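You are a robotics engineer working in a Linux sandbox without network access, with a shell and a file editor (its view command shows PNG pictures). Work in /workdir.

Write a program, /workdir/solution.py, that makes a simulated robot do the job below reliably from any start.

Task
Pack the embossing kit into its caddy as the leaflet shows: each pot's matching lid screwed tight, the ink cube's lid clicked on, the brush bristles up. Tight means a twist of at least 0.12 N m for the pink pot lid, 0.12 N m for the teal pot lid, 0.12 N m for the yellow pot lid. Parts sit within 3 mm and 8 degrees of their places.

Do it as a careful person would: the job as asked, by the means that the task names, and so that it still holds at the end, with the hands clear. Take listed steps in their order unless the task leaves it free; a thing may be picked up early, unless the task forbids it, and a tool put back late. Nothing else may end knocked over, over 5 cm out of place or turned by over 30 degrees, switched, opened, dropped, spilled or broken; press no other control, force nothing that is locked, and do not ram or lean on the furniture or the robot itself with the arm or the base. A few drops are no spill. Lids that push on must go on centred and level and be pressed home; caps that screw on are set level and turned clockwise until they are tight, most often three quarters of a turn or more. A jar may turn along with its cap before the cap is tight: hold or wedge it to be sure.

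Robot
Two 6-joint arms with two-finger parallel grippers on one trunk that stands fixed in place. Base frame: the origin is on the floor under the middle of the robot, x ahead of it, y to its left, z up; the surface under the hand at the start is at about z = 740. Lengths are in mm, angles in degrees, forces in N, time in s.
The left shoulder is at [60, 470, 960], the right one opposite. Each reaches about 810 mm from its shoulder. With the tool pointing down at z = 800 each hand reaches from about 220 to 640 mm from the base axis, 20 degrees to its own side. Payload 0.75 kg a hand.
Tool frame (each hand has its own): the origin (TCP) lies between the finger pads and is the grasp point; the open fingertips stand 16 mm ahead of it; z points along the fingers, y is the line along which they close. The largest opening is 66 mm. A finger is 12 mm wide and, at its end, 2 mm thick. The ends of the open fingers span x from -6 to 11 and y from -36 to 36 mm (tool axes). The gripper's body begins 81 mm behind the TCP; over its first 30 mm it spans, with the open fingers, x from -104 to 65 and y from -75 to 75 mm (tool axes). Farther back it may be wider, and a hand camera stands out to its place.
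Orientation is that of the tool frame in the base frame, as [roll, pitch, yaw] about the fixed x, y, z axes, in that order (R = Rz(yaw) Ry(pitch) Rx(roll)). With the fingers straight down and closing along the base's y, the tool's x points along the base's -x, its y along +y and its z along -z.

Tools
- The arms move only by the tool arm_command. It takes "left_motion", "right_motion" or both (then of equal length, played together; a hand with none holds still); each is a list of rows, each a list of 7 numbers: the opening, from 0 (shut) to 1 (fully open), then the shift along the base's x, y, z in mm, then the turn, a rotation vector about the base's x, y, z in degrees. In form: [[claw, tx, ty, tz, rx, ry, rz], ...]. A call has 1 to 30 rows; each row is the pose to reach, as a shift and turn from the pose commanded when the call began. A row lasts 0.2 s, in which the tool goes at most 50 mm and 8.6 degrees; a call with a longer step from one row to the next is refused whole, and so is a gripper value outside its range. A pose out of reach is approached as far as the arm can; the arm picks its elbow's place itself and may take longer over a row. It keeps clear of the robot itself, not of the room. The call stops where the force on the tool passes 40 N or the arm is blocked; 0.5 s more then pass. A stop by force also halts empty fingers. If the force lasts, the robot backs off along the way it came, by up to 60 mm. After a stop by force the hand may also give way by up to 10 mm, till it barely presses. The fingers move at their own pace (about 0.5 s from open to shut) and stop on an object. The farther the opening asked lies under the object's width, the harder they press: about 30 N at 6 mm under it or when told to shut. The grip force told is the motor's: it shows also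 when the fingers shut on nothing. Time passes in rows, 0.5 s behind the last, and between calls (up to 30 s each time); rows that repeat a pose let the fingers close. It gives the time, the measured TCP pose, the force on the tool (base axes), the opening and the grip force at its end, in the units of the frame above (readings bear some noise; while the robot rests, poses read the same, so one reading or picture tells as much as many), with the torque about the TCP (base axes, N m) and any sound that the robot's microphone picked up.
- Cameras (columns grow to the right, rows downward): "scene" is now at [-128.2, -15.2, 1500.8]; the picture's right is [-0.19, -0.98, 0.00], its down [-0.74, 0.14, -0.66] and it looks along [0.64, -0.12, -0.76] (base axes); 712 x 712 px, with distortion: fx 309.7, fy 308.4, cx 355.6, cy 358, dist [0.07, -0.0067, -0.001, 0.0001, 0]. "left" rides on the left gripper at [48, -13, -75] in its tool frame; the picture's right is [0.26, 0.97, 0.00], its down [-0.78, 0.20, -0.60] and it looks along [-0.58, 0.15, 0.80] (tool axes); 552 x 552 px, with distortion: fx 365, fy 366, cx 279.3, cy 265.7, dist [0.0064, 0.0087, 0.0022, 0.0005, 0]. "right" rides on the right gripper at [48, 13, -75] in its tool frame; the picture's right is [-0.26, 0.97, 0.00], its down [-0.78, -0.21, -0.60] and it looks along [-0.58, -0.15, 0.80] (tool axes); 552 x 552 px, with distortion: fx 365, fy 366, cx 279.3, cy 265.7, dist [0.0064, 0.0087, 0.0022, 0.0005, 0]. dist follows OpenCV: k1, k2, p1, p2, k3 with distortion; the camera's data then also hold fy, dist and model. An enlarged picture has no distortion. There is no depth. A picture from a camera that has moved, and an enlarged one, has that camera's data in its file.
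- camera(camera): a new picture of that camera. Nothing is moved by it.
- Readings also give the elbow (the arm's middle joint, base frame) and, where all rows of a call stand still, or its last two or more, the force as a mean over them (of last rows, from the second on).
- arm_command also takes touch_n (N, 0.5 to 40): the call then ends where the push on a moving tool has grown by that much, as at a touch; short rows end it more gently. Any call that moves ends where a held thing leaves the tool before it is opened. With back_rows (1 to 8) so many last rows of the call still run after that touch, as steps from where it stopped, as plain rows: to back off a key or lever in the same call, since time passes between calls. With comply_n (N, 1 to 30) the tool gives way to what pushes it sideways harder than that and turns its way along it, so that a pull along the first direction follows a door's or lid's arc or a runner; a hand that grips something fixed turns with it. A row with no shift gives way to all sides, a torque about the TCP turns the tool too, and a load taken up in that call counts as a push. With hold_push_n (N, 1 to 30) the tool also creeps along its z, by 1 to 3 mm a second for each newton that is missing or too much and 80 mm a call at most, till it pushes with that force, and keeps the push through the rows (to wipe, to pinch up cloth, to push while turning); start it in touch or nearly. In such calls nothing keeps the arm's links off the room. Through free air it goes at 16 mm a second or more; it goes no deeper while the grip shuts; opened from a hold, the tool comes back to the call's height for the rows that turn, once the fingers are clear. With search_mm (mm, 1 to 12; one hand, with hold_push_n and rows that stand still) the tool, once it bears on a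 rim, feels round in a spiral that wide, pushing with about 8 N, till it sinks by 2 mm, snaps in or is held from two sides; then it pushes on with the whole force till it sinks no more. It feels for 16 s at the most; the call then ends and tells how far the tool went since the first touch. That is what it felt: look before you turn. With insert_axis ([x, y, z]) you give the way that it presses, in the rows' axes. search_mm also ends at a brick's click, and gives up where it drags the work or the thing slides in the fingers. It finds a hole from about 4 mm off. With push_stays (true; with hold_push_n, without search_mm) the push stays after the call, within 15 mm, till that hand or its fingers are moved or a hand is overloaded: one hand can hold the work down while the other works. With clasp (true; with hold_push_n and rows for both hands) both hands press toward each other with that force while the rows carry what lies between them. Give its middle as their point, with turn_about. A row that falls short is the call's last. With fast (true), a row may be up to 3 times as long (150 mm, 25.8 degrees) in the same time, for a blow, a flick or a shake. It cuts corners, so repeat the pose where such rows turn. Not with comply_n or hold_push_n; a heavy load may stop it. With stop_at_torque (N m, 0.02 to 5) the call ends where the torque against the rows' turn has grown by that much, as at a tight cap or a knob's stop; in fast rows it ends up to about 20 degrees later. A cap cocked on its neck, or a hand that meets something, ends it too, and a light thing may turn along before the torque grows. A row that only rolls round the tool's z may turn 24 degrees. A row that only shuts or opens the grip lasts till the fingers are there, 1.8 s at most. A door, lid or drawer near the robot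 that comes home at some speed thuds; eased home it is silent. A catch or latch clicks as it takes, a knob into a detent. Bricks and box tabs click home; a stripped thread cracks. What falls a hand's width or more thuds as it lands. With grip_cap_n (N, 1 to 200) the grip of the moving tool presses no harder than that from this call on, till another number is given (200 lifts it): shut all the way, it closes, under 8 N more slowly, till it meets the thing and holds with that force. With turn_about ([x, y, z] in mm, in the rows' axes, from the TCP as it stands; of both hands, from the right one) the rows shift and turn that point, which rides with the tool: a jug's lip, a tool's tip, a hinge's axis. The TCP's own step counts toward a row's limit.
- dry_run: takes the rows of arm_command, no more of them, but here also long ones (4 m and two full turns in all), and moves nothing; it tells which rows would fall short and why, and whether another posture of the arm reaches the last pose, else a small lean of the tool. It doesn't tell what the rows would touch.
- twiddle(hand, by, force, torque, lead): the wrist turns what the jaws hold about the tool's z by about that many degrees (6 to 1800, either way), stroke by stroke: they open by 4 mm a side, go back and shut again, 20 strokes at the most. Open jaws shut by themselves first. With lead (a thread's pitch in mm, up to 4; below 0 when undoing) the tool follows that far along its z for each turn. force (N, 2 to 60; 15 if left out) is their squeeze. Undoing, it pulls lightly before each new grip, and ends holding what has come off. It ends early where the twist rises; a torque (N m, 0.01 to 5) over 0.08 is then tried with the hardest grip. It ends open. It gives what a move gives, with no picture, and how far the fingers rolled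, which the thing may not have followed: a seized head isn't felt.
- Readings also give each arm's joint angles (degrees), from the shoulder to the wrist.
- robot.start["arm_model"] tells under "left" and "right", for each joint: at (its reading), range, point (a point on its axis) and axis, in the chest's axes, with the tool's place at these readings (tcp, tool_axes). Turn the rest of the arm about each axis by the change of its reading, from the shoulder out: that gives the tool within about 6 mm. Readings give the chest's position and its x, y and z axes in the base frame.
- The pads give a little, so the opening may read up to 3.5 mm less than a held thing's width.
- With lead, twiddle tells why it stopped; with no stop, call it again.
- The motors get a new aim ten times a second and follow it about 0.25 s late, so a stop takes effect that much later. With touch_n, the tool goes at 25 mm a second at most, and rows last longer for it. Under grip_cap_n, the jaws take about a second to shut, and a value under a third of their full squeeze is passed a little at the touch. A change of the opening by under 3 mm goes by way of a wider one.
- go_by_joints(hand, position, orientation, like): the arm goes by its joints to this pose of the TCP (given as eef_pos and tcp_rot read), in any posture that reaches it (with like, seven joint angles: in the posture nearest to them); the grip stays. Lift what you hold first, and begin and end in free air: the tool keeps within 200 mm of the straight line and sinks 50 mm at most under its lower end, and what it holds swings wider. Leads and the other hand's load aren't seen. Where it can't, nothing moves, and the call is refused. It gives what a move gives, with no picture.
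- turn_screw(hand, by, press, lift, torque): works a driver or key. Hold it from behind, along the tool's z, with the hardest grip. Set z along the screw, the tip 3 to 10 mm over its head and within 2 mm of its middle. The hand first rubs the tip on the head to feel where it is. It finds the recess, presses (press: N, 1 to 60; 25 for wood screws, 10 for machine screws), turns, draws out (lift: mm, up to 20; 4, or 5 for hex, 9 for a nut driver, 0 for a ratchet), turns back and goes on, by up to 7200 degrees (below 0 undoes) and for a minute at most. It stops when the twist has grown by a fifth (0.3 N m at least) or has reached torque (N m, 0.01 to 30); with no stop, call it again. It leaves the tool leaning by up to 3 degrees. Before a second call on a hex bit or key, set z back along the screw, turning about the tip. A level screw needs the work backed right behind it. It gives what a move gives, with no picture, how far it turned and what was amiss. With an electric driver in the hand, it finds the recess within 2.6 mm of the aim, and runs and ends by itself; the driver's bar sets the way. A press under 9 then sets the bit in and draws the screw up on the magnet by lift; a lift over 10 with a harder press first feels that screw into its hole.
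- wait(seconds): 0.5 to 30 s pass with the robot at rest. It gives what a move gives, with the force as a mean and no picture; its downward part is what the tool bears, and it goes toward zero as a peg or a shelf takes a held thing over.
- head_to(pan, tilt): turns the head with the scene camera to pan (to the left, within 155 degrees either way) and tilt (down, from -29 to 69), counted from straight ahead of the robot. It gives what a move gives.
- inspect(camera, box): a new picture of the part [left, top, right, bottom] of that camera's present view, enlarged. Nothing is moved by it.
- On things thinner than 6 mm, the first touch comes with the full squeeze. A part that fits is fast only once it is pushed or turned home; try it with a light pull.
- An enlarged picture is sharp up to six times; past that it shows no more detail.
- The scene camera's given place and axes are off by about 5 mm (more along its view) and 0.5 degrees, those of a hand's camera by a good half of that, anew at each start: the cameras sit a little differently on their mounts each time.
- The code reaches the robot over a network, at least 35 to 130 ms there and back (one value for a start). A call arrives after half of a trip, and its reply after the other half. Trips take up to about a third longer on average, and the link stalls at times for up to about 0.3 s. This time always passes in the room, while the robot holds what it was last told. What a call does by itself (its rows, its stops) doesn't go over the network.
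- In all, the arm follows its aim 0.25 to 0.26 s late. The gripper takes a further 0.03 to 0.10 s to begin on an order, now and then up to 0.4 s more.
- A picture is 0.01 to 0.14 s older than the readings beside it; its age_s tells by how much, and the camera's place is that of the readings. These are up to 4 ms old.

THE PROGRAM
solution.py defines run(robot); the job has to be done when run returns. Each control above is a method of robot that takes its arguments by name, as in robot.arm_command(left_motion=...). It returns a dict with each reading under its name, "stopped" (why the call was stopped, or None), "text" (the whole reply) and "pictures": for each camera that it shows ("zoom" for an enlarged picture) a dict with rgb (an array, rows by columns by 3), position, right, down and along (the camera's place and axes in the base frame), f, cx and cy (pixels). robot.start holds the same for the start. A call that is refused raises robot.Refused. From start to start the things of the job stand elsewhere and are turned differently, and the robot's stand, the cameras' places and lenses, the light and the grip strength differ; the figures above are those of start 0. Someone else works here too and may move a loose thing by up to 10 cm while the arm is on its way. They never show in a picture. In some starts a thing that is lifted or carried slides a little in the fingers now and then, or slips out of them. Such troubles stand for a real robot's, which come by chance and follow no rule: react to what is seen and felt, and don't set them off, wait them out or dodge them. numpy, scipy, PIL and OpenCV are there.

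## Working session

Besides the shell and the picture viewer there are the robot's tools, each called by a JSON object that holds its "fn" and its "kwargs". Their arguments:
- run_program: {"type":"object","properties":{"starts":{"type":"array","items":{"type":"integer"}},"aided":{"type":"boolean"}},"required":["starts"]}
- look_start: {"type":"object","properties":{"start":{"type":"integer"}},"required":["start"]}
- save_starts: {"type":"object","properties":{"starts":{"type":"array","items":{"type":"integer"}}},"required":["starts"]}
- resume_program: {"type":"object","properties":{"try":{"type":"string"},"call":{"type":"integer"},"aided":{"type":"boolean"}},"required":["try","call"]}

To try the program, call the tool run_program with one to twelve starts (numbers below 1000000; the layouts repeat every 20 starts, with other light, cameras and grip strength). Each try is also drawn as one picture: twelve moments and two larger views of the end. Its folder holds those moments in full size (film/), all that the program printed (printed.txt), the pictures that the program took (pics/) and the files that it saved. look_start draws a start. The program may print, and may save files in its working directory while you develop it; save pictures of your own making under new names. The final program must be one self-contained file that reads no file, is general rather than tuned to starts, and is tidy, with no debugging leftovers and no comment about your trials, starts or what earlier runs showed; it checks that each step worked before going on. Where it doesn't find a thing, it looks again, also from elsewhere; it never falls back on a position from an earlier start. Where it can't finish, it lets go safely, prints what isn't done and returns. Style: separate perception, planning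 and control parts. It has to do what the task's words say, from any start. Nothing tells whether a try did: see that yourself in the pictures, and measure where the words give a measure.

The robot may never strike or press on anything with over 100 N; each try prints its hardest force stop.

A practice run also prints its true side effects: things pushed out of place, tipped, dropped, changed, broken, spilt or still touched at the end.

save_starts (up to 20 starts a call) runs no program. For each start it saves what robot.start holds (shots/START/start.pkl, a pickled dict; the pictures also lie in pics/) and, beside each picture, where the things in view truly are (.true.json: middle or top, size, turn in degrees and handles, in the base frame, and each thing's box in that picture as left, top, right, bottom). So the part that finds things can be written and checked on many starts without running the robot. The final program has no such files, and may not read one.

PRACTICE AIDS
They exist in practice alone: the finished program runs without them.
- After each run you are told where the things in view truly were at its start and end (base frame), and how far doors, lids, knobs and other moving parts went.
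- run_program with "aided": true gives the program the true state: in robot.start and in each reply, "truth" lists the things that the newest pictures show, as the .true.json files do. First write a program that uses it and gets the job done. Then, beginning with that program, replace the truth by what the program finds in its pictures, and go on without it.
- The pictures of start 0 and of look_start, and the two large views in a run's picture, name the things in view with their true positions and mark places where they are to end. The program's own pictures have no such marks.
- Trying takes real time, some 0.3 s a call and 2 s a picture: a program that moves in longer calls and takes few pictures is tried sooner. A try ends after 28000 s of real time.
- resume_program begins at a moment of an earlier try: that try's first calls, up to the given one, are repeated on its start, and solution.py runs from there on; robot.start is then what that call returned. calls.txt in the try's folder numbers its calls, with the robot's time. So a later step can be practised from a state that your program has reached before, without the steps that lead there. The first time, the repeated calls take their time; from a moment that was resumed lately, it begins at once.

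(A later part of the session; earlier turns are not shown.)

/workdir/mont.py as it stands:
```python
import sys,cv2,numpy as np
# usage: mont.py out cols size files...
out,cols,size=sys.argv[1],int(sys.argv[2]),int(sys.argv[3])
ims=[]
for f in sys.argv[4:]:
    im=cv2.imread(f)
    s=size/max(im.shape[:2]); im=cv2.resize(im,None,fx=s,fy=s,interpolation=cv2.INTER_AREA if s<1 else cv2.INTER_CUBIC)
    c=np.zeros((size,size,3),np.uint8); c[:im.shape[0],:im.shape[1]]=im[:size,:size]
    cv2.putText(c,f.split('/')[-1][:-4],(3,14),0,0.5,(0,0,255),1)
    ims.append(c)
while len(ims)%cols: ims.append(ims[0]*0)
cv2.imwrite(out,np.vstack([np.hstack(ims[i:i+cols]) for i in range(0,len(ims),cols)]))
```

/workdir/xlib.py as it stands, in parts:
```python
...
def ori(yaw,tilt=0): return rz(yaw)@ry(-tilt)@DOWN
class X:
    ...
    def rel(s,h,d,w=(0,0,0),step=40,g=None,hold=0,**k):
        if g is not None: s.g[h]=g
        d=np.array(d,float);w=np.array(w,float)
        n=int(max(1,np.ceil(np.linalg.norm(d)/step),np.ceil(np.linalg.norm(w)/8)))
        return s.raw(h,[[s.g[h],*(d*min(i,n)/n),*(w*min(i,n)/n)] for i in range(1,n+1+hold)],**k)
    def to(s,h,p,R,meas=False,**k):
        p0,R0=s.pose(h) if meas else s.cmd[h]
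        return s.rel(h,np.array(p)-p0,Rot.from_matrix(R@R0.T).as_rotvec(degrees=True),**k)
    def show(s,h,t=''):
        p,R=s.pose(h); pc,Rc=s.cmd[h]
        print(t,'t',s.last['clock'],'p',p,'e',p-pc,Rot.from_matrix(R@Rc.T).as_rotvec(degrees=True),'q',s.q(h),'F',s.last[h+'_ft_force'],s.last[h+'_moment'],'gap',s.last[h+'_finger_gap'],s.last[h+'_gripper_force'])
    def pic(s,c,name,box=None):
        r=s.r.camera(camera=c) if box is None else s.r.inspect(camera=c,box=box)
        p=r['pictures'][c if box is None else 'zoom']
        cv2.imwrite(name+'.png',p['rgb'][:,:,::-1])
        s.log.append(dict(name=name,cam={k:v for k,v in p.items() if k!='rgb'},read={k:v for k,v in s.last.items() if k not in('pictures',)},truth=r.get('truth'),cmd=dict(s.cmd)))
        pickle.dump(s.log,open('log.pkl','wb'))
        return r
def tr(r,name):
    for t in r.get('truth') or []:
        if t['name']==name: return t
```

View /workdir/v/a.png

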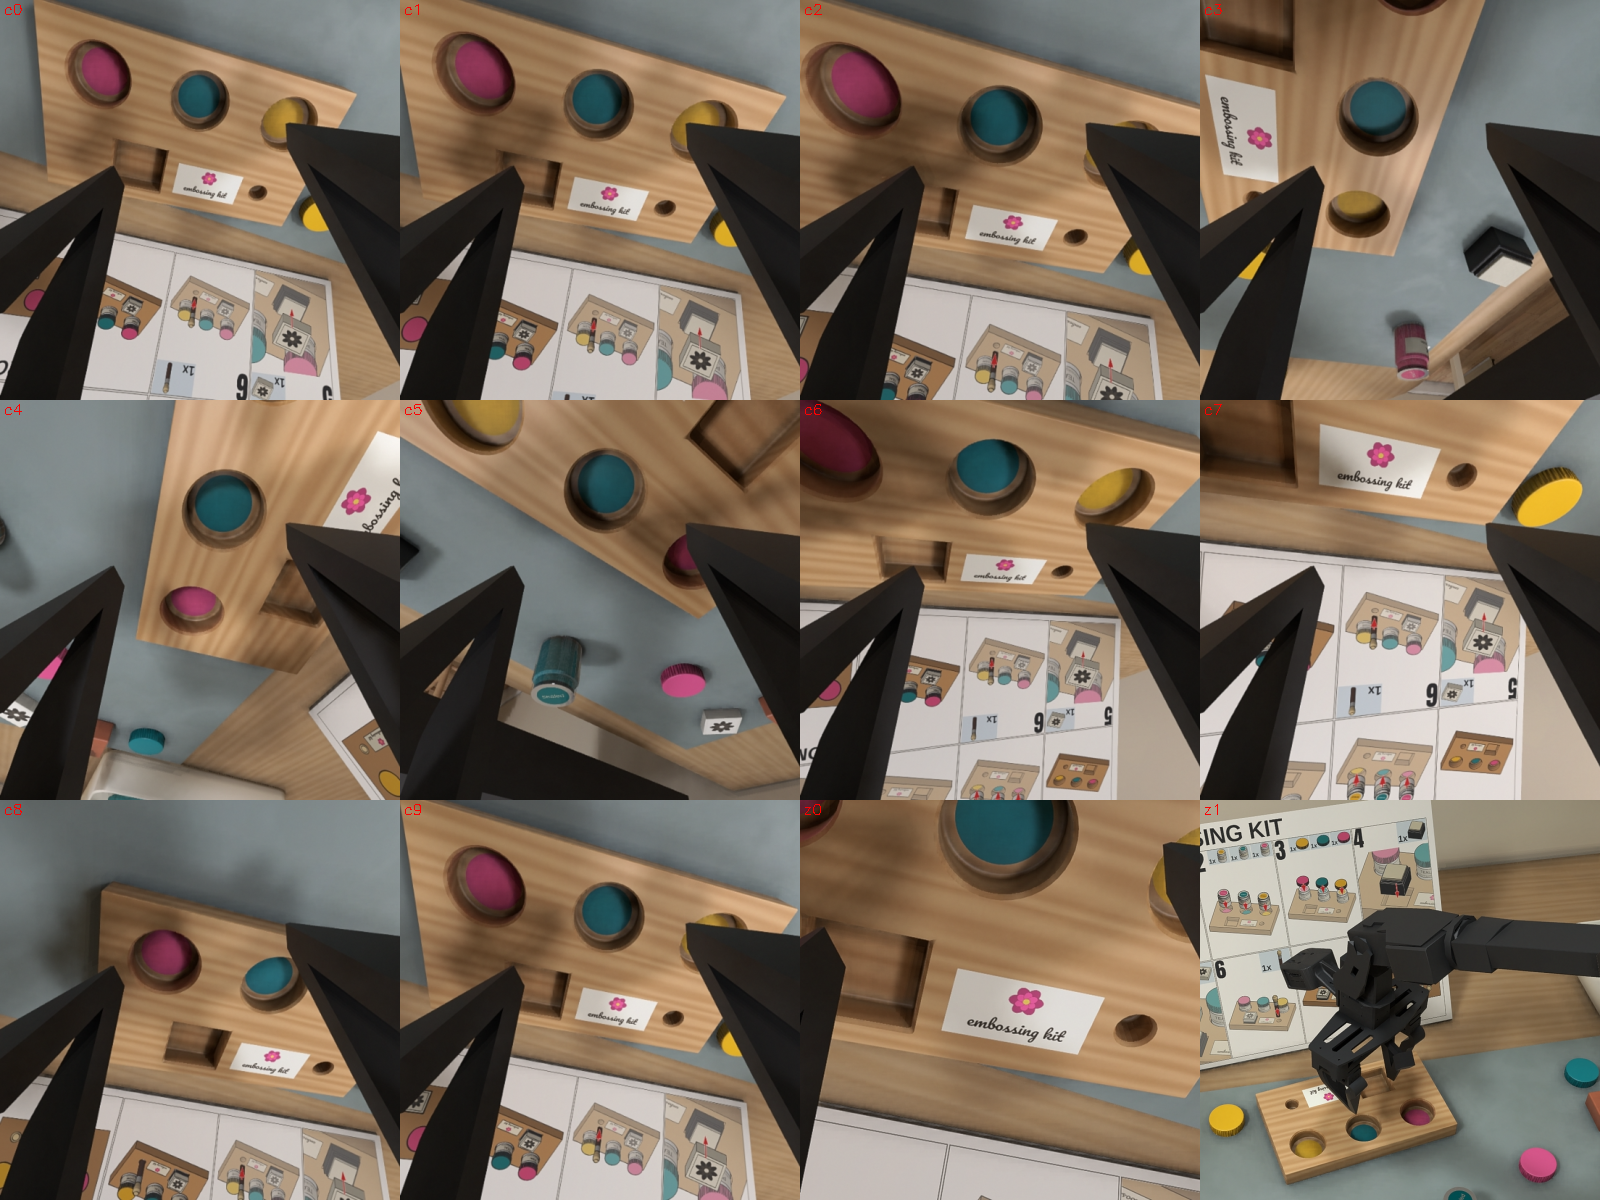

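```bash
cd /workdir; cat > kin.py <<'E'
import numpy as np
from scipy.spatial.transform import Rotation as Rot
class Kin:
    def __init__(s,m,chest=(0,0,960)):
        k=[0,1,3,4,5,6]
        s.q0=np.array(m['at'])[k]; s.P=np.array(m['point'])[k]+chest; s.A=np.array(m['axis'])[k]
        s.A/=np.linalg.norm(s.A,axis=1)[:,None]
        s.tcp=np.array(m['tcp'])+chest; s.R0=Rot.from_matrix(np.array(m['tool_axes']).T).as_matrix()
    def fk(s,q,jac=False):
        R=np.eye(3);t=np.zeros(3);ax=[];pt=[]
        for a,p,d in zip(s.A,s.P,np.radians(np.array(q)-s.q0)):
            ax.append(R@a);pt.append(R@p+t)
            Rj=Rot.from_rotvec(a*d).as_matrix()
            t=t+R@(p-Rj@p);R=R@Rj
        p=R@s.tcp+t;Rt=R@s.R0
        if jac:
            J=np.array([np.r_[np.cross(a,p-o)*np.pi/180,a] for a,o in zip(ax,pt)]).T
            return p,Rt,J,np.array(ax),np.array(pt)
        return p,Rt
    def ik(s,p,R,q):
        q=np.array(q,float)
        for i in range(30):
            p1,R1,J=s.fk(q,True)[:3]
            e=np.r_[p-p1,Rot.from_matrix(R@R1.T).as_rotvec(degrees=True)]
            if np.abs(e).max()<1e-4: break
            d=np.linalg.solve(J,e); q+=d*min(1,20/np.abs(d).max())
        return q
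E
cat > an1.py <<'E'
from kin import *; from xlib import *
import re
st=pickle.load(open('shots/0/start.pkl','rb'))
K=Kin(st['arm_model']['right'])
for h in('left','right'):
    k=Kin(st['arm_model'][h]); o=k.fk([0,0,90,0,0,0],True); print(o[0],o[1],o[3],o[4],sep='\n')
for l in open('runs/003_start0/printed.txt'):
    m=re.findall(r'\[([^\]]*)\]',l)
    if ' p [' in l and len(m)==6:
        p,e,w,q,F,M=[np.array([float(v) for v in re.split('[ ,]+',x.strip())]) for x in m]
        if float(l.split('t ')[-1].split()[0])>45: break
        Rc=ori(40); R=Rot.from_rotvec(w,degrees=True).as_matrix()@Rc
        qm=K.ik(p,R,q); qc=K.ik(p-e,Rc,q); J=K.fk(qm,True)[2]
        tau=J[:3].T@F*180/np.pi/1000+J[3:].T@M
        print(l[:4],qm,qc-qm,tau)
E
python3 an1.py | tr -s ' '
```

```text
[ 619.31 470.03 1260.21]
[[ 0. -0. 1.]
 [-0. 1. 0.]
 [-1. -0. 0.]]
[[ 0. 0. -1.]
 [ 0. 1. 0.]
 [ 0. 1. -0.]
 [-1. 0. -0.]
 [-0. 1. -0.]
 [-1. -0. -0.]]
[[ 60. 470. 912. ]
 [ 60. 470. 960. ]
 [ 119.49 470.03 1259.99]
 [ 319.47 469.99 1260.02]
 [ 419.49 470.02 1260.04]
 [ 524.3 470. 1260.14]]
[ 619.38 -470. 1260.08]
[[ 0. -0. 1.]
 [ 0. 1. 0.]
 [-1. 0. 0.]]
[[ 0. 0. 1.]
 [-0. 1. 0.]
 [-0. 1. 0.]
 [ 1. 0. -0.]
 [-0. 1. -0.]
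 [ 1. 0. -0.]]
[[ 60. -470. 911.9 ]
 [ 60. -470. 960. ]
 [ 119.57 -469.98 1259.98]
 [ 319.54 -469.95 1259.97]
 [ 419.57 -469.96 1260.01]
 [ 524.38 -469.97 1260.03]]
 t 4 [40.55 32.1 73.62 0.42 74.52 0.9 ] [ 0.42 1.04 -1.53 -0.42 0.3 0.03] [ 0.08 1.97 5.01 -0.05 3.06 0. ]
wait [40.58 32.49 73.13 0.42 74.62 0.73] [ 0.4 0.66 -1.05 -0.42 0.19 0.21] [-0.04 0.87 3.95 -0.11 2.79 0.01]
0+1 [40.59 32.85 72.55 0.42 74.75 0.64] [ 0.23 0.61 -1.01 -0.41 0.3 0.14] [-0.45 1.82 5.48 -0.25 3.42 0.01]
0+1 [40.6 33.01 72.28 0.42 74.75 0.45] [ 0.08 0.76 -1.29 -0.42 0.53 0.19] [0.47 2.22 5.61 0.07 3.33 0.02]
0+1 [40.51 33.18 72.02 0.42 74.84 0.36] [ 0.02 0.91 -1.59 -0.42 0.68 0.13] [0.37 2. 5.51 0.07 3.36 0.03]
0+1 [40.35 33.57 71.43 0.42 75.04 0.21] [ 0.03 0.85 -1.57 -0.42 0.72 0.14] [0.57 1.82 5.55 0.18 3.48 0.07]
0+1 [40.2 33.92 70.99 0.42 75.13 0.05] [ 0.04 0.82 -1.69 -0.42 0.88 0.15] [0.3 1.44 5. 0.04 3.21 0.04]
0+1 [40.09 34.53 69.84 0.42 75.67 -0.05] [ 0. 0.54 -1.13 -0.42 0.59 0.11] [0.23 1.71 5.46 0.04 3.53 0.04]
0+1 [39.94 34.82 69.46 0.41 75.87 -0.2 ] [ 0.01 0.59 -1.33 -0.41 0.64 0.11] [0.46 2.07 5.5 0.11 3.39 0.06]
0+1 [39.75 35.06 69.09 0.41 75.99 -0.38] [ 0.05 0.68 -1.55 -0.41 0.77 0.15] [ 0.65 1.71 5.38 0.16 3.48 -0. ]
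0-1 [39.76 35.1 68.94 0.41 76.1 -0.38] [ 0.19 0.3 -0.81 -0.41 0.41 0.29] [-0.13 0.58 2.8 -0.14 1.92 -0.04]
0-1 [39.76 35.07 69.06 0.41 76.02 -0.37] [ 0.33 0. -0.34 -0.41 0.24 0.43] [ 0.12 -2.46 -3.2 -0.03 -1.4 -0.02]
0-1 [39.76 35.1 69.47 0.52 75.89 -0.41] [ 0.48 -0.35 -0.18 -0.52 0.12 0.6 ] [-0.23 -1.69 -2.97 -0.15 -1.44 -0.05]
0-1 [39.99 35.09 69.92 0.52 75.64 -0.18] [ 0.39 -0.67 -0.06 -0.52 0.12 0.52] [-0.41 -1.91 -3.76 -0.25 -2. -0.06]
0-1 [40.18 35.09 70.29 0.52 75.57 0.01] [ 0.35 -0.99 0.14 -0.51 -0.04 0.48] [-0.45 -1.33 -4. -0.22 -2.47 -0.05]
0-1 [40.3 35.01 71.23 0.42 75.1 0.15] [ 0.37 -1.23 -0.25 -0.42 0.18 0.48] [-0.32 -1.05 -4.44 -0.21 -2.95 -0.06]
0-1 [40.41 35.03 71.79 0.43 74.93 0.27] [ 0.41 -1.56 -0.25 -0.42 0.11 0.52] [ 0.1 -1.42 -5.59 -0.06 -3.73 -0.1 ]
0-1 [40.58 34.97 72.33 0.44 74.64 0.43] [ 0.39 -1.83 -0.24 -0.44 0.18 0.51] [-0.48 -1.08 -5.57 -0.24 -3.83 -0.02]
1+1 [40.73 34.96 72.45 0.45 74.63 0.57] [ 0.42 -1.54 -0.84 -0.44 0.39 0.53] [-0.28 1.27 -1.77 -0.18 -1.92 -0.06]
1+1 [40.85 34.98 72.06 0.45 74.81 0.7 ] [ 0.46 -1.28 -0.93 -0.45 0.41 0.58] [ 0.06 3.17 3.23 -0.06 0.94 -0.07]
1+1 [41.03 34.97 71.64 0.45 74.93 0.88] [ 0.45 -1. -1. -0.44 0.5 0.56] [-0.26 2.64 3.3 -0.19 1.22 -0.05]
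1+1 [41.2 34.95 71.45 0.45 75.03 1.04] [ 0.45 -0.7 -1.3 -0.45 0.61 0.58] [-0.24 2.86 3.64 -0.15 1.45 -0.04]
1+1 [41.33 34.95 70.8 0.44 75.29 1.18] [ 0.49 -0.41 -1.14 -0.43 0.56 0.6 ] [-0.49 2.72 4.28 -0.25 2. -0.06]
1+1 [41.49 34.95 70.22 0.54 75.66 1.31] [ 0.5 -0.13 -1.06 -0.54 0.41 0.64] [-0. 2.53 4.49 -0.1 2.32 -0.03]
1+1 [41.66 34.96 69.65 0.54 75.82 1.49] [ 0.49 0.15 -1. -0.53 0.46 0.62] [-0.48 1.97 5.09 -0.19 3.09 -0. ]
1+1 [41.87 34.92 69.49 0.52 75.81 1.71] [ 0.44 0.48 -1.35 -0.52 0.69 0.57] [-0.29 2.39 5.56 -0.13 3.3 -0. ]
1-1 [41.87 34.95 69.43 0.52 75.85 1.71] [ 0.28 0.16 -0.78 -0.52 0.43 0.41] [-0.44 0.23 1.77 -0.26 1.3 -0.03]
1-1 [41.87 34.92 69.49 0.52 75.81 1.71] [ 0.11 -0.1 -0.33 -0.52 0.25 0.24] [ 0.45 -1.54 -1.3 0.14 -0.28 0. ]
1-1 [41.83 35.01 70.02 0.54 75.6 1.65] [-0.01 -0.47 -0.36 -0.54 0.25 0.13] [ 0.17 -2.01 -3.59 0.08 -1.82 0.01]
1-1 [41.76 34.95 70.32 0.55 75.56 1.58] [-0.11 -0.7 -0.17 -0.54 0.08 0.03] [ 0.31 -1.75 -3.92 0.17 -2.18 0.04]
1-1 [41.51 35.03 70.8 0.46 75.41 1.36] [-0.03 -1.05 -0.16 -0.45 0.02 0.09] [ 0.11 -1.73 -4.64 0.06 -2.81 0.03]
1-1 [41.35 34.9 71.47 0.46 75.06 1.19] [-0.03 -1.2 -0.34 -0.45 0.16 0.09] [ 0.72 -1.08 -4.68 0.26 -3.13 -0.01]
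1-1 [41.2 34.93 71.43 0.45 75.08 1.04] [-0.05 -1.51 0.18 -0.45 -0.06 0.07] [-0.14 -1.17 -4.38 -0.05 -2.84 0.01]
1-1 [41.06 34.98 71.86 0.45 74.91 0.91] [-0.09 -1.83 0.23 -0.44 -0.09 0.03] [ 0.43 -1.02 -4.77 0.17 -3.23 0.05]
2+1 [40.84 34.95 71.95 0.55 74.84 0.66] [ 0.13 -1.91 -0.06 -0.54 0.29 0.27] [ 0.26 0.38 -3.7 0.12 -3.34 0.03]
2+1 [40.83 34.94 71.94 0.55 74.95 0.75] [ 0.15 -2.02 -0.26 -0.55 0.49 0.19] [ 0.26 0.94 -2.32 0.11 -2.57 0.05]
2+1 [40.9 34.84 72.03 0.46 75.27 0.85] [ 0.07 -2.02 -0.57 -0.46 0.49 0.09] [ 0.58 3.08 0.94 0.19 -0.9 0.01]
2+1 [40.87 34.78 72. 0.46 75.56 0.82] [ 0.1 -2.07 -0.74 -0.45 0.51 0.12] [ 0.54 2.55 0.35 0.18 -1.16 0.01]
2+1 [40.87 34.63 72.01 0.45 75.61 0.82] [ 0.1 -2.02 -0.96 -0.45 0.79 0.11] [-0.27 2.93 0.58 -0.01 -1.14 0.03]
2+1 [40.86 34.52 71.99 0.46 75.84 0.82] [ 0.11 -2.01 -1.16 -0.45 0.87 0.12] [ 0.33 2.88 0.7 0.18 -1.02 0.03]
2+1 [40.88 34.32 71.89 0.46 76.22 0.83] [ 0.09 -1.91 -1.29 -0.46 0.81 0.1 ] [ 0.04 3.72 2.17 0.07 -0.21 0.03]
2+1 [40.87 34.35 71.6 0.46 76.58 0.82] [ 0.1 -2.04 -1.22 -0.45 0.77 0.11] [-0.07 3.77 2.27 0.05 -0.17 0.02]
2-1 [40.87 34.3 71.56 0.46 76.58 0.82] [ 0.1 -1.89 -0.95 -0.46 0.45 0.11] [ 1. 2.24 -0.29 0.46 -1.33 0.03]
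2-1 [40.86 34.28 71.52 0.46 76.53 0.82] [ 0.11 -1.77 -0.7 -0.45 0.18 0.11] [ 0.34 1.55 -1.53 0.25 -1.77 0.06]
2-1 [40.86 34.2 71.69 0.45 76.04 0.82] [ 0.11 -1.6 -0.64 -0.45 0.35 0.12] [-0.1 -0.34 -4.35 0. -3.23 0. ]
2-1 [40.84 34.16 71.74 0.45 75.94 0.8 ] [ 0.13 -1.45 -0.48 -0.44 0.13 0.13] [ 0.38 0.29 -2.46 0.18 -1.93 -0.02]
2-1 [40.83 34.19 71.97 0.44 75.48 0.79] [ 0.14 -1.37 -0.5 -0.44 0.28 0.14] [ 0.37 -0.72 -4.18 0.24 -2.84 0.05]
2-1 [40.84 34.2 72.01 0.44 75.34 0.79] [ 0.13 -1.27 -0.34 -0.44 0.11 0.14] [ 0.08 -1.02 -4.73 0.1 -3.13 0.04]
2-1 [40.82 34.18 72.12 0.44 75.04 0.77] [ 0.15 -1.14 -0.24 -0.43 0.09 0.17] [ 0.27 -1.26 -4.51 0.19 -2.86 0.05]
2-1 [40.83 34.1 72.62 0.45 74.52 0.77] [ 0.14 -0.95 -0.54 -0.44 0.29 0.16] [ 0.18 -1.39 -4.41 0.15 -2.71 0.04]
 t 4 [40.82 34.13 72.58 0.44 74.63 0.76] [ 0.15 -0.98 -0.5 -0.43 0.19 0.17] [-0.46 -1.12 -3.92 -0.09 -2.46 0.03]
```

```bash
cd /workdir
python3 - <<'E'
import pickle,cv2,numpy as np
for h in('left','right'):
    acc=np.zeros((552,552,3))
    for s in range(20):
        st=pickle.load(open(f'shots/{s}/start.pkl','rb'))
        im=st['pictures'][h]['rgb']
        acc+=im/20
        if s<4:
            p=st['pictures'][h]
            from scipy.spatial.transform import Rotation as Rot
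            R=np.array(st['arm_model'][h]['tool_axes']).T
            print(h,np.round(R.T@(p['position']-st[h+'_eef_pos']),1),np.round(np.array([p['right'],p['down'],p['along']])@R,4).tolist(),p['f'],p['fy'],p['cx'],p['cy'],p['dist'],st[h+'_finger_gap'],st[h+'_tcp_rot'])
    cv2.imwrite(f'v/m_{h}.png',np.clip(acc*1.7,0,255)[:,:,::-1].astype('u1'))
E
python3 mont.py v/a.png 2 700 v/m_left.png v/m_right.png
```

```text
left [ 47.5 -12.9 -74.2] [[0.2541, 0.9671, -0.0006], [-0.7762, 0.2035, -0.5967], [-0.5771, 0.1521, 0.8023]] 365.0 366.0 279.3 265.7 [0.0064 0.0087 0.0022 0.0005 0.    ] 66.1 [179.4, -0.5, 179.9]
left [ 47.4 -12.2 -73.9] [[0.2561, 0.9667, 0.0005], [-0.7756, 0.2058, -0.5969], [-0.5771, 0.1524, 0.8024]] 365.0 366.0 279.3 265.7 [0.0064 0.0087 0.0022 0.0005 0.    ] 66.1 [179.6, -0.5, 180.0]
left [ 49.  -12.4 -73.9] [[0.2574, 0.9662, 0.0004], [-0.7751, 0.2068, -0.597], [-0.5769, 0.1535, 0.8022]] 365.0 366.0 279.3 265.7 [0.0064 0.0087 0.0022 0.0005 0.    ] 65.9 [179.3, -0.4, 179.9]
left [ 48.3 -11.9 -74. ] [[0.2556, 0.9668, -0.0004], [-0.7747, 0.2046, -0.5982], [-0.5783, 0.1533, 0.8012]] 365.0 366.0 279.3 265.7 [0.0064 0.0087 0.0022 0.0005 0.    ] 65.9 [179.5, -0.4, 180.0]
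right [ 48.3  12.8 -75.6] [[-0.2576, 0.9663, -0.0006], [-0.7755, -0.2072, -0.5965], [-0.5765, -0.1532, 0.8026]] 365.0 366.0 279.3 265.7 [0.0064 0.0087 0.0022 0.0005 0.    ] 66.3 [-179.8, -0.4, -179.9]
right [ 48.   12.1 -75.4] [[-0.2559, 0.9666, 0.0004], [-0.7755, -0.2051, -0.5969], [-0.5771, -0.1531, 0.8021]] 365.0 366.0 279.3 265.7 [0.0064 0.0087 0.0022 0.0005 0.    ] 66.1 [-179.4, -0.4, -179.9]
right [ 48.1  13.1 -75.3] [[-0.2545, 0.967, 0.0002], [-0.7757, -0.2039, -0.5974], [-0.5777, -0.1523, 0.802]] 365.0 366.0 279.3 265.7 [0.0064 0.0087 0.0022 0.0005 0.    ] 66.2 [-179.8, -0.5, -179.9]
right [ 47.6  12.5 -75.5] [[-0.2565, 0.9665, -0.0015], [-0.7748, -0.2066, -0.5975], [-0.5779, -0.1521, 0.8018]] 365.0 366.0 279.3 265.7 [0.0064 0.0087 0.0022 0.0005 0.    ] 66.3 [-179.4, -0.3, -179.9]
```

View /workdir/v/a.png

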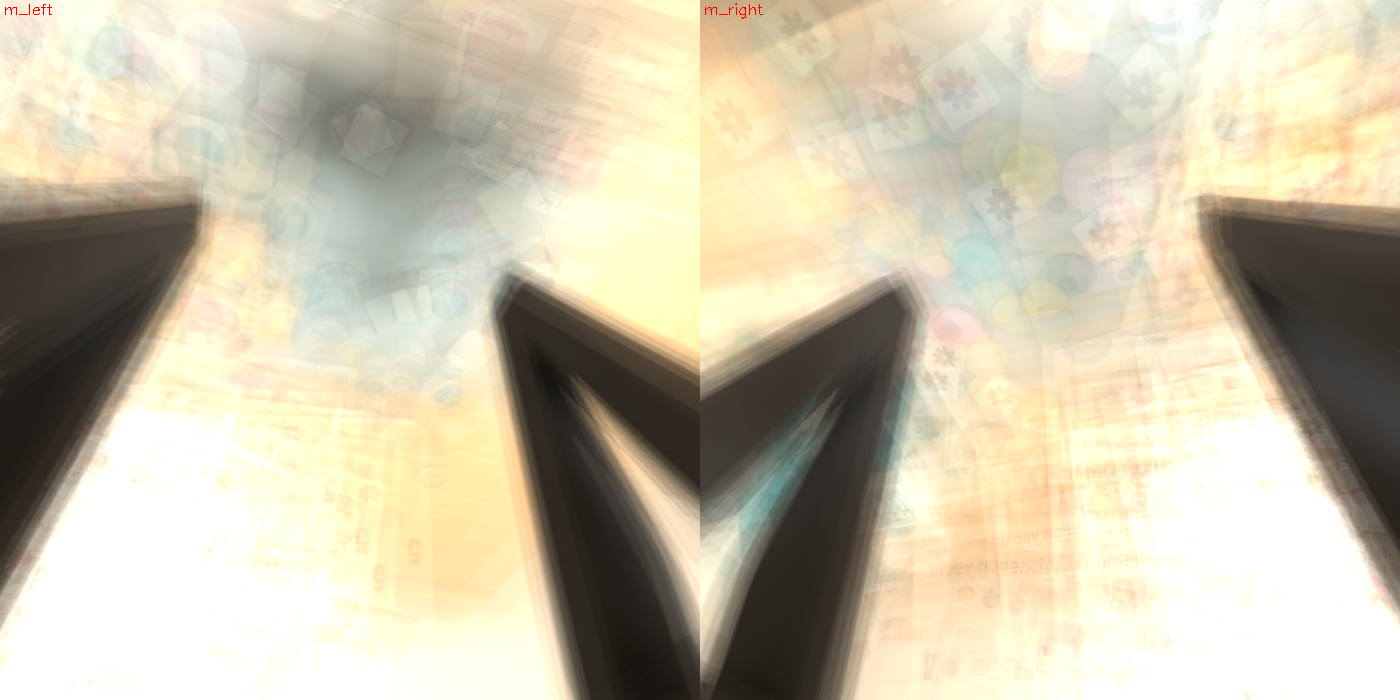

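```bash
cd /workdir; cat xlib.py kin.py > solution.py; cat >> solution.py <<'E'
def run(robot):
    x=X(robot); rng=np.random.default_rng(1)
    cad=np.array(tr(robot.start,'kit caddy')['centre'])
    pickle.dump(robot.start,open('start.pkl','wb'))
    for h in('left','right'): x.cmd[h]=(x.cmd[h][0],ori(0))
    park={'left':[280,400,1000],'right':[280,-400,1000]}
    for h in park: x.to(h,park[h],ori(0))
    for h in('left','right'):
        for g in (1,.75,.5,.25,0,1):
            x.rel(h,[0,0,0],g=g,hold=2); x.pic(h,f'f_{h}_{len(x.log):02d}')
        sh=np.array([60,470 if h=='left' else -470])
        for k in range(36):
            p=cad+[rng.uniform(-90,50),rng.uniform(-30,130)*np.sign(sh[1]),rng.uniform(80,200)]
            az=np.degrees(np.arctan2(p[1]-sh[1],p[0]-sh[0]))
            tilt=rng.uniform(0,35) if k%3==0 else 0
            yaw=rng.uniform(-110,110) if tilt==0 else rng.uniform(-40,40)
            R=ori(az+yaw,tilt)
            p[:2]-=R[:2,2]*(p[2]-770)
            x.to(h,p,R,hold=2); x.show(h); x.pic(h,f'c_{h}_{k:02d}')
        x.to(h,park[h],ori(0))
E
```

```text
(no output)
```

{"fn": "run_program", "kwargs": {"starts": [4,13], "aided": true}}

```text
start 4: the program ran to its end; ended at 229 s after 172 calls; force stops 0; side effects: none; picture: runs/004_start4/film.png
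truly, at the start (base frame, mm): kit caddy middle [389.0, 7.0, 760.0], turned -18.0 degrees; pink powder pot middle [346.0, 259.0, 773.0], turned 163.0 degrees; teal powder pot middle [358.0, 142.0, 773.0], turned 0.0 degrees; yellow powder pot middle [467.0, 197.0, 773.0], turned -110.0 degrees; mini ink cube middle [554.0, -46.0, 763.0], turned 76.0 degrees; dusting brush middle [464.0, -339.0, 803.0], turned 92.0 degrees; pink pot lid middle [551.0, 33.0, 755.0], turned -102.0 degrees; teal pot lid middle [574.0, -119.0, 755.0], turned -108.0 degrees; yellow pot lid middle [369.0, -168.0, 755.0], turned 82.0 degrees; ink cube lid middle [331.0, -293.0, 755.0], turned -100.0 degrees; embossing kit project board middle [436.0, -25.0, 744.0], turned -88.0 degrees; brush stand middle [464.0, -339.0, 760.0], turned -88.0 degrees; embossing kit leaflet middle [744.0, -95.0, 873.0], turned -87.0 degrees
truly, at the end (base frame, mm): kit caddy middle [389.0, 7.0, 760.0], turned -18.0 degrees; pink powder pot middle [346.0, 259.0, 773.0], turned 163.0 degrees; teal powder pot middle [358.0, 142.0, 773.0], turned 0.0 degrees; yellow powder pot middle [467.0, 197.0, 773.0], turned -110.0 degrees; mini ink cube middle [554.0, -46.0, 763.0], turned 76.0 degrees; dusting brush middle [464.0, -339.0, 803.0], turned 92.0 degrees; pink pot lid middle [551.0, 33.0, 755.0], turned -102.0 degrees; teal pot lid middle [574.0, -119.0, 755.0], turned -108.0 degrees; yellow pot lid middle [369.0, -168.0, 755.0], turned 82.0 degrees; ink cube lid middle [331.0, -293.0, 755.0], turned -100.0 degrees; brush stand middle [464.0, -339.0, 760.0], turned -88.0 degrees
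107.3  902.5] e [-10.    -7.69 -15.58] [-2.14  0.61  1.75] q [ 69.7   9.7 111.6 -21.4  48.5  60.7] F [5.0, 11.6, -0.9] [-0.32, 0.11, -0.13] gap 66.1 0.1
 t 186.1 p [345.1 -79.8 852.4] e [-14.02  -7.17  -6.36] [-0.   -0.    1.83] q [53.9 32.7 82.7  0.1 64.8 24.1] F [-8.9, -11.5, -0.4] [0.24, -0.26, 0.01] gap 66.1 0.0
 t 187.8 p [291.1  15.2 856.7] e [-10.68  -8.7   -9.27] [-0.36  0.35  1.66] q [64.5 43.5 61.9  0.2 75.1 17.6] F [-7.0, -17.5, -0.6] [0.32, -0.21, -0.01] gap 66.1 0.0
 t 189.7 p [ 351.  -115.1  856.2] e [-12.52  -9.2  -21.8 ] [-1.47  1.87  1.74] q [ 50.3  29.2  88.    0.9  64.5 -28.3] F [9.9, 11.9, -2.4] [-0.27, 0.32, -0.1] gap 66.1 0.0
 t 192.0 p [297.1  13.5 945.6] e [-10.56  -8.62  -9.98] [-0.78  1.17  1.47] q [ 63.6  41.3  48.9   0.6  91.1 -56.9] F [0.7, -0.8, 2.7] [-0.24, 0.19, -0.04] gap 66.1 0.0
 t 195.5 p [334.5  10.7 880.3] e [-11.8   -5.15  -6.11] [-0.13  0.05  2.49] q [60.3 46.1 52.5  0.  81.6 33.7] F [1.3, 4.0, 4.1] [-0.25, 0.26, 0.01] gap 66.1 0.0
 t 198.0 p [384.8 -75.3 827.4] e [-15.46  -8.07 -22.45] [-1.92  0.95  1.86] q [ 47.8  27.1 104.7  21.3  20.  -32.7] F [7.6, 9.1, -4.9] [-0.1, 0.12, 0.05] gap 66.1 0.1
 t 201.5 p [304.8  11.9 885.7] e [-10.54  -6.99 -10.21] [-0.8  -0.27  2.01] q [63.3 42.8 57.6 -0.6 80.2 88.7] F [-7.6, -15.2, -2.0] [0.22, -0.16, 0.05] gap 66.1 0.0
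 t 206.4 p [373.2 -70.9 818.1] e [-14.25  -9.28 -25.75] [-1.83  2.18  1.98] q [ 51.7  42.   72.8   0.5  68.1 -69.5] F [10.4, 13.2, -3.3] [-0.27, 0.22, -0.04] gap 66.1 0.2
 t 210.1 p [ 340.1 -135.6  903.6] e [-10.64  -6.01 -16.84] [-1.82  0.44  2.  ] q [ 56.6  11.1 110.2 -21.7  42.5  49.2] F [7.5, 9.0, -3.7] [0.32, -0.06, 0.08] gap 66.1 0.0
 t 213.4 p [293.2  19.3 946.3] e [-9.14 -7.21 -9.44] [-0.48  0.65  1.46] q [ 64.4  41.8  47.8   0.4  91.2 -33.1] F [-9.5, -20.3, -4.3] [0.29, -0.21, -0.06] gap 66.1 0.0
 t 218.1 p [419.4 -23.8 920.3] e [-12.17  -4.9  -10.33] [-0.78  0.06  2.19] q [51.3 53.6 30.7 -0.4 96.4 94.1] F [-12.3, -15.6, -3.1] [0.27, -0.13, 0.03] gap 66.1 0.1
 t 222.0 p [290.4 -55.4 884.9] e [ -9.41  -8.57 -21.14] [-1.94  0.64  1.3 ] q [ 61.   19.  100.8  -0.2  42.8  -0.7] F [6.3, 12.4, -1.9] [-0.36, 0.12, -0.01] gap 66.1 0.0
 t 223.9 p [346.1 -61.  947.1] e [-12.32  -5.89  -8.9 ] [-0.01  0.28  2.15] q [54.9 30.3 67.7  0.3 82.2  7.6] F [-9.7, -11.9, -2.9] [0.22, -0.26, 0.06] gap 66.1 0.0
 t 225.5 p [398.2  14.4 882.4] e [-18.05 -13.66  -3.87] [-0.18  0.62 -0.54] q [ 54.9  64.3  16.9   0.4  99.4 -12.3] F [-8.3, -10.7, -0.4] [0.27, -0.1, 0.01] gap 66.1 0.0

start 13: the program ran to its end; ended at 223 s after 172 calls; force stops 0; side effects: none; picture: runs/004_start13/film.png
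truly, at the start (base frame, mm): kit caddy middle [392.0, -27.0, 760.0], turned 63.0 degrees; pink powder pot middle [340.0, 238.0, 773.0], turned 127.0 degrees; teal powder pot middle [540.0, 236.0, 773.0], turned -179.0 degrees; yellow powder pot middle [556.0, 323.0, 773.0], turned 79.0 degrees; mini ink cube middle [329.0, 176.0, 763.0], turned 87.0 degrees; dusting brush middle [455.0, -347.0, 803.0], turned 90.0 degrees; pink pot lid middle [540.0, -58.0, 755.0], turned 98.0 degrees; teal pot lid middle [599.0, -298.0, 753.0], turned 22.0 degrees; yellow pot lid middle [322.0, -259.0, 755.0], turned 35.0 degrees; ink cube lid middle [450.0, -261.0, 755.0], turned -169.0 degrees; embossing kit project board middle [438.0, -32.0, 744.0], turned -90.0 degrees; brush stand middle [455.0, -347.0, 760.0], turned -90.0 degrees
truly, at the end (base frame, mm): kit caddy middle [392.0, -27.0, 760.0], turned 63.0 degrees; pink powder pot middle [340.0, 238.0, 773.0], turned 127.0 degrees; teal powder pot middle [540.0, 236.0, 773.0], turned -179.0 degrees; yellow powder pot middle [556.0, 323.0, 773.0], turned 79.0 degrees; mini ink cube middle [329.0, 176.0, 763.0], turned 87.0 degrees; dusting brush middle [455.0, -347.0, 803.0], turned 90.0 degrees; pink pot lid middle [540.0, -58.0, 755.0], turned 98.0 degrees; teal pot lid middle [599.0, -298.0, 753.0], turned 22.0 degrees; yellow pot lid middle [322.0, -259.0, 755.0], turned 35.0 degrees; ink cube lid middle [450.0, -261.0, 755.0], turned -169.0 degrees; brush stand middle [455.0, -347.0, 760.0], turned -90.0 degrees
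.1
 t 179.2 p [ 265.  -133.9  915.1] e [ 0.62 -2.75 -2.98] [-1.29  0.68 -0.01] q [ 66.6   5.5 114.5 -21.1  49.3  61.8] F [5.4, 12.0, -1.5] [-0.3, 0.14, -0.14] gap 65.7 0.0
 t 180.9 p [ 358.3 -107.4  861.2] e [-3.82 -0.77  2.44] [-0.21  0.45 -0.  ] q [50.5 29.8 85.9  0.2 64.8 25.3] F [-11.2, -13.3, -0.4] [0.23, -0.28, 0.0] gap 65.7 0.0
 t 182.5 p [303.5 -12.4 867.5] e [-1.28 -2.3   1.53] [-0.06  0.36 -0.3 ] q [61.9 38.5 69.1  0.3 72.7 18.8] F [-8.9, -16.9, -1.6] [0.25, -0.22, -0.03] gap 65.7 0.1
 t 184.3 p [ 363.4 -141.2  869.3] e [-3.05 -1.32 -8.7 ] [-1.3   1.75 -0.11] q [ 47.   25.9  90.8   0.8  64.8 -26.6] F [9.3, 12.2, -2.6] [-0.09, 0.07, -0.02] gap 65.7 0.1
 t 186.6 p [311.1 -14.8 957.1] e [ 0.44 -2.92  1.52] [-0.81  0.93 -0.26] q [ 61.   35.9  56.2   0.4  89.1 -55.8] F [-10.7, -19.2, -5.8] [0.33, -0.13, -0.04] gap 65.7 0.0
 t 190.0 p [347.5 -19.4 889.3] e [-1.8  -1.25  2.89] [-0.41  0.48  0.11] q [57.4 41.1 60.   0.2 79.5 35.1] F [-8.8, -13.3, -0.8] [0.18, -0.15, 0.03] gap 65.7 0.0
 t 192.5 p [ 396.4 -101.4  838.5] e [ -5.25  -1.13 -11.35] [-1.39  1.99  0.4 ] q [ 44.5  24.  107.4  22.2  20.7 -32.4] F [9.5, 10.9, -4.6] [-0.21, 0.31, 0.14] gap 65.7 0.1
 t 195.9 p [317.6 -18.5 898.5] e [-0.74 -3.39  2.59] [-0.77 -0.14  0.13] q [60.5 37.2 65.3 -0.5 78.  89.7] F [-9.1, -18.3, -2.5] [0.29, -0.25, 0.06] gap 65.7 0.1
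 t 200.7 p [387.1 -97.9 840.2] e [-3.35 -2.28 -3.65] [-1.11  1.57 -0.  ] q [ 48.5  37.1  77.1   0.5  67.6 -68. ] F [5.2, 7.8, 0.8] [-0.25, 0.21, -0.02] gap 65.7 0.1
 t 204.4 p [ 352.9 -160.6  914.9] e [ 0.16 -0.18 -5.54] [-1.05  1.    0.04] q [ 53.2   8.3 111.6 -20.7  43.7  50. ] F [7.4, 8.6, -3.2] [0.24, -0.18, 0.14] gap 65.7 0.0
 t 207.7 p [305.9 -10.1 958.5] e [ 0.56 -2.61  2.76] [-0.76  0.85 -0.62] q [ 61.7  36.3  55.3   0.3  89.5 -31.8] F [-10.1, -20.4, -5.4] [0.28, -0.24, -0.04] gap 65.7 0.0
 t 212.3 p [432.5 -53.7 932.9] e [-2.07 -0.8   2.27] [-0.76  0.38  0.53] q [48.3 47.7 39.6 -0.2 93.6 95.2] F [-15.4, -16.0, -3.3] [-0.04, -0.05, 0.0] gap 65.7 0.1
 t 216.2 p [302.5 -82.3 897.7] e [ 1.19 -2.36 -8.34] [-1.51  1.38 -0.04] q [ 57.7  15.  104.1   0.7  43.4  -0.8] F [8.6, 12.2, -1.2] [-0.36, 0.15, 0.03] gap 65.7 0.1
 t 218.0 p [360.  -88.7 958.9] e [-1.42  0.41  2.9 ] [-0.12  0.57  0.48] q [51.6 27.1 70.8  0.4 82.5  8.6] F [-12.5, -14.3, -4.8] [0.24, -0.32, 0.05] gap 65.7 0.0
 t 219.9 p [420.5  -6.6 889.6] e [ 1.25 -0.66  3.33] [-0.29  0.8  -0.47] q [ 52.   61.4  21.3   0.5  98.  -13.2] F [-14.2, -17.7, -2.8] [0.24, -0.19, 0.01] gap 65.7 0.0
```

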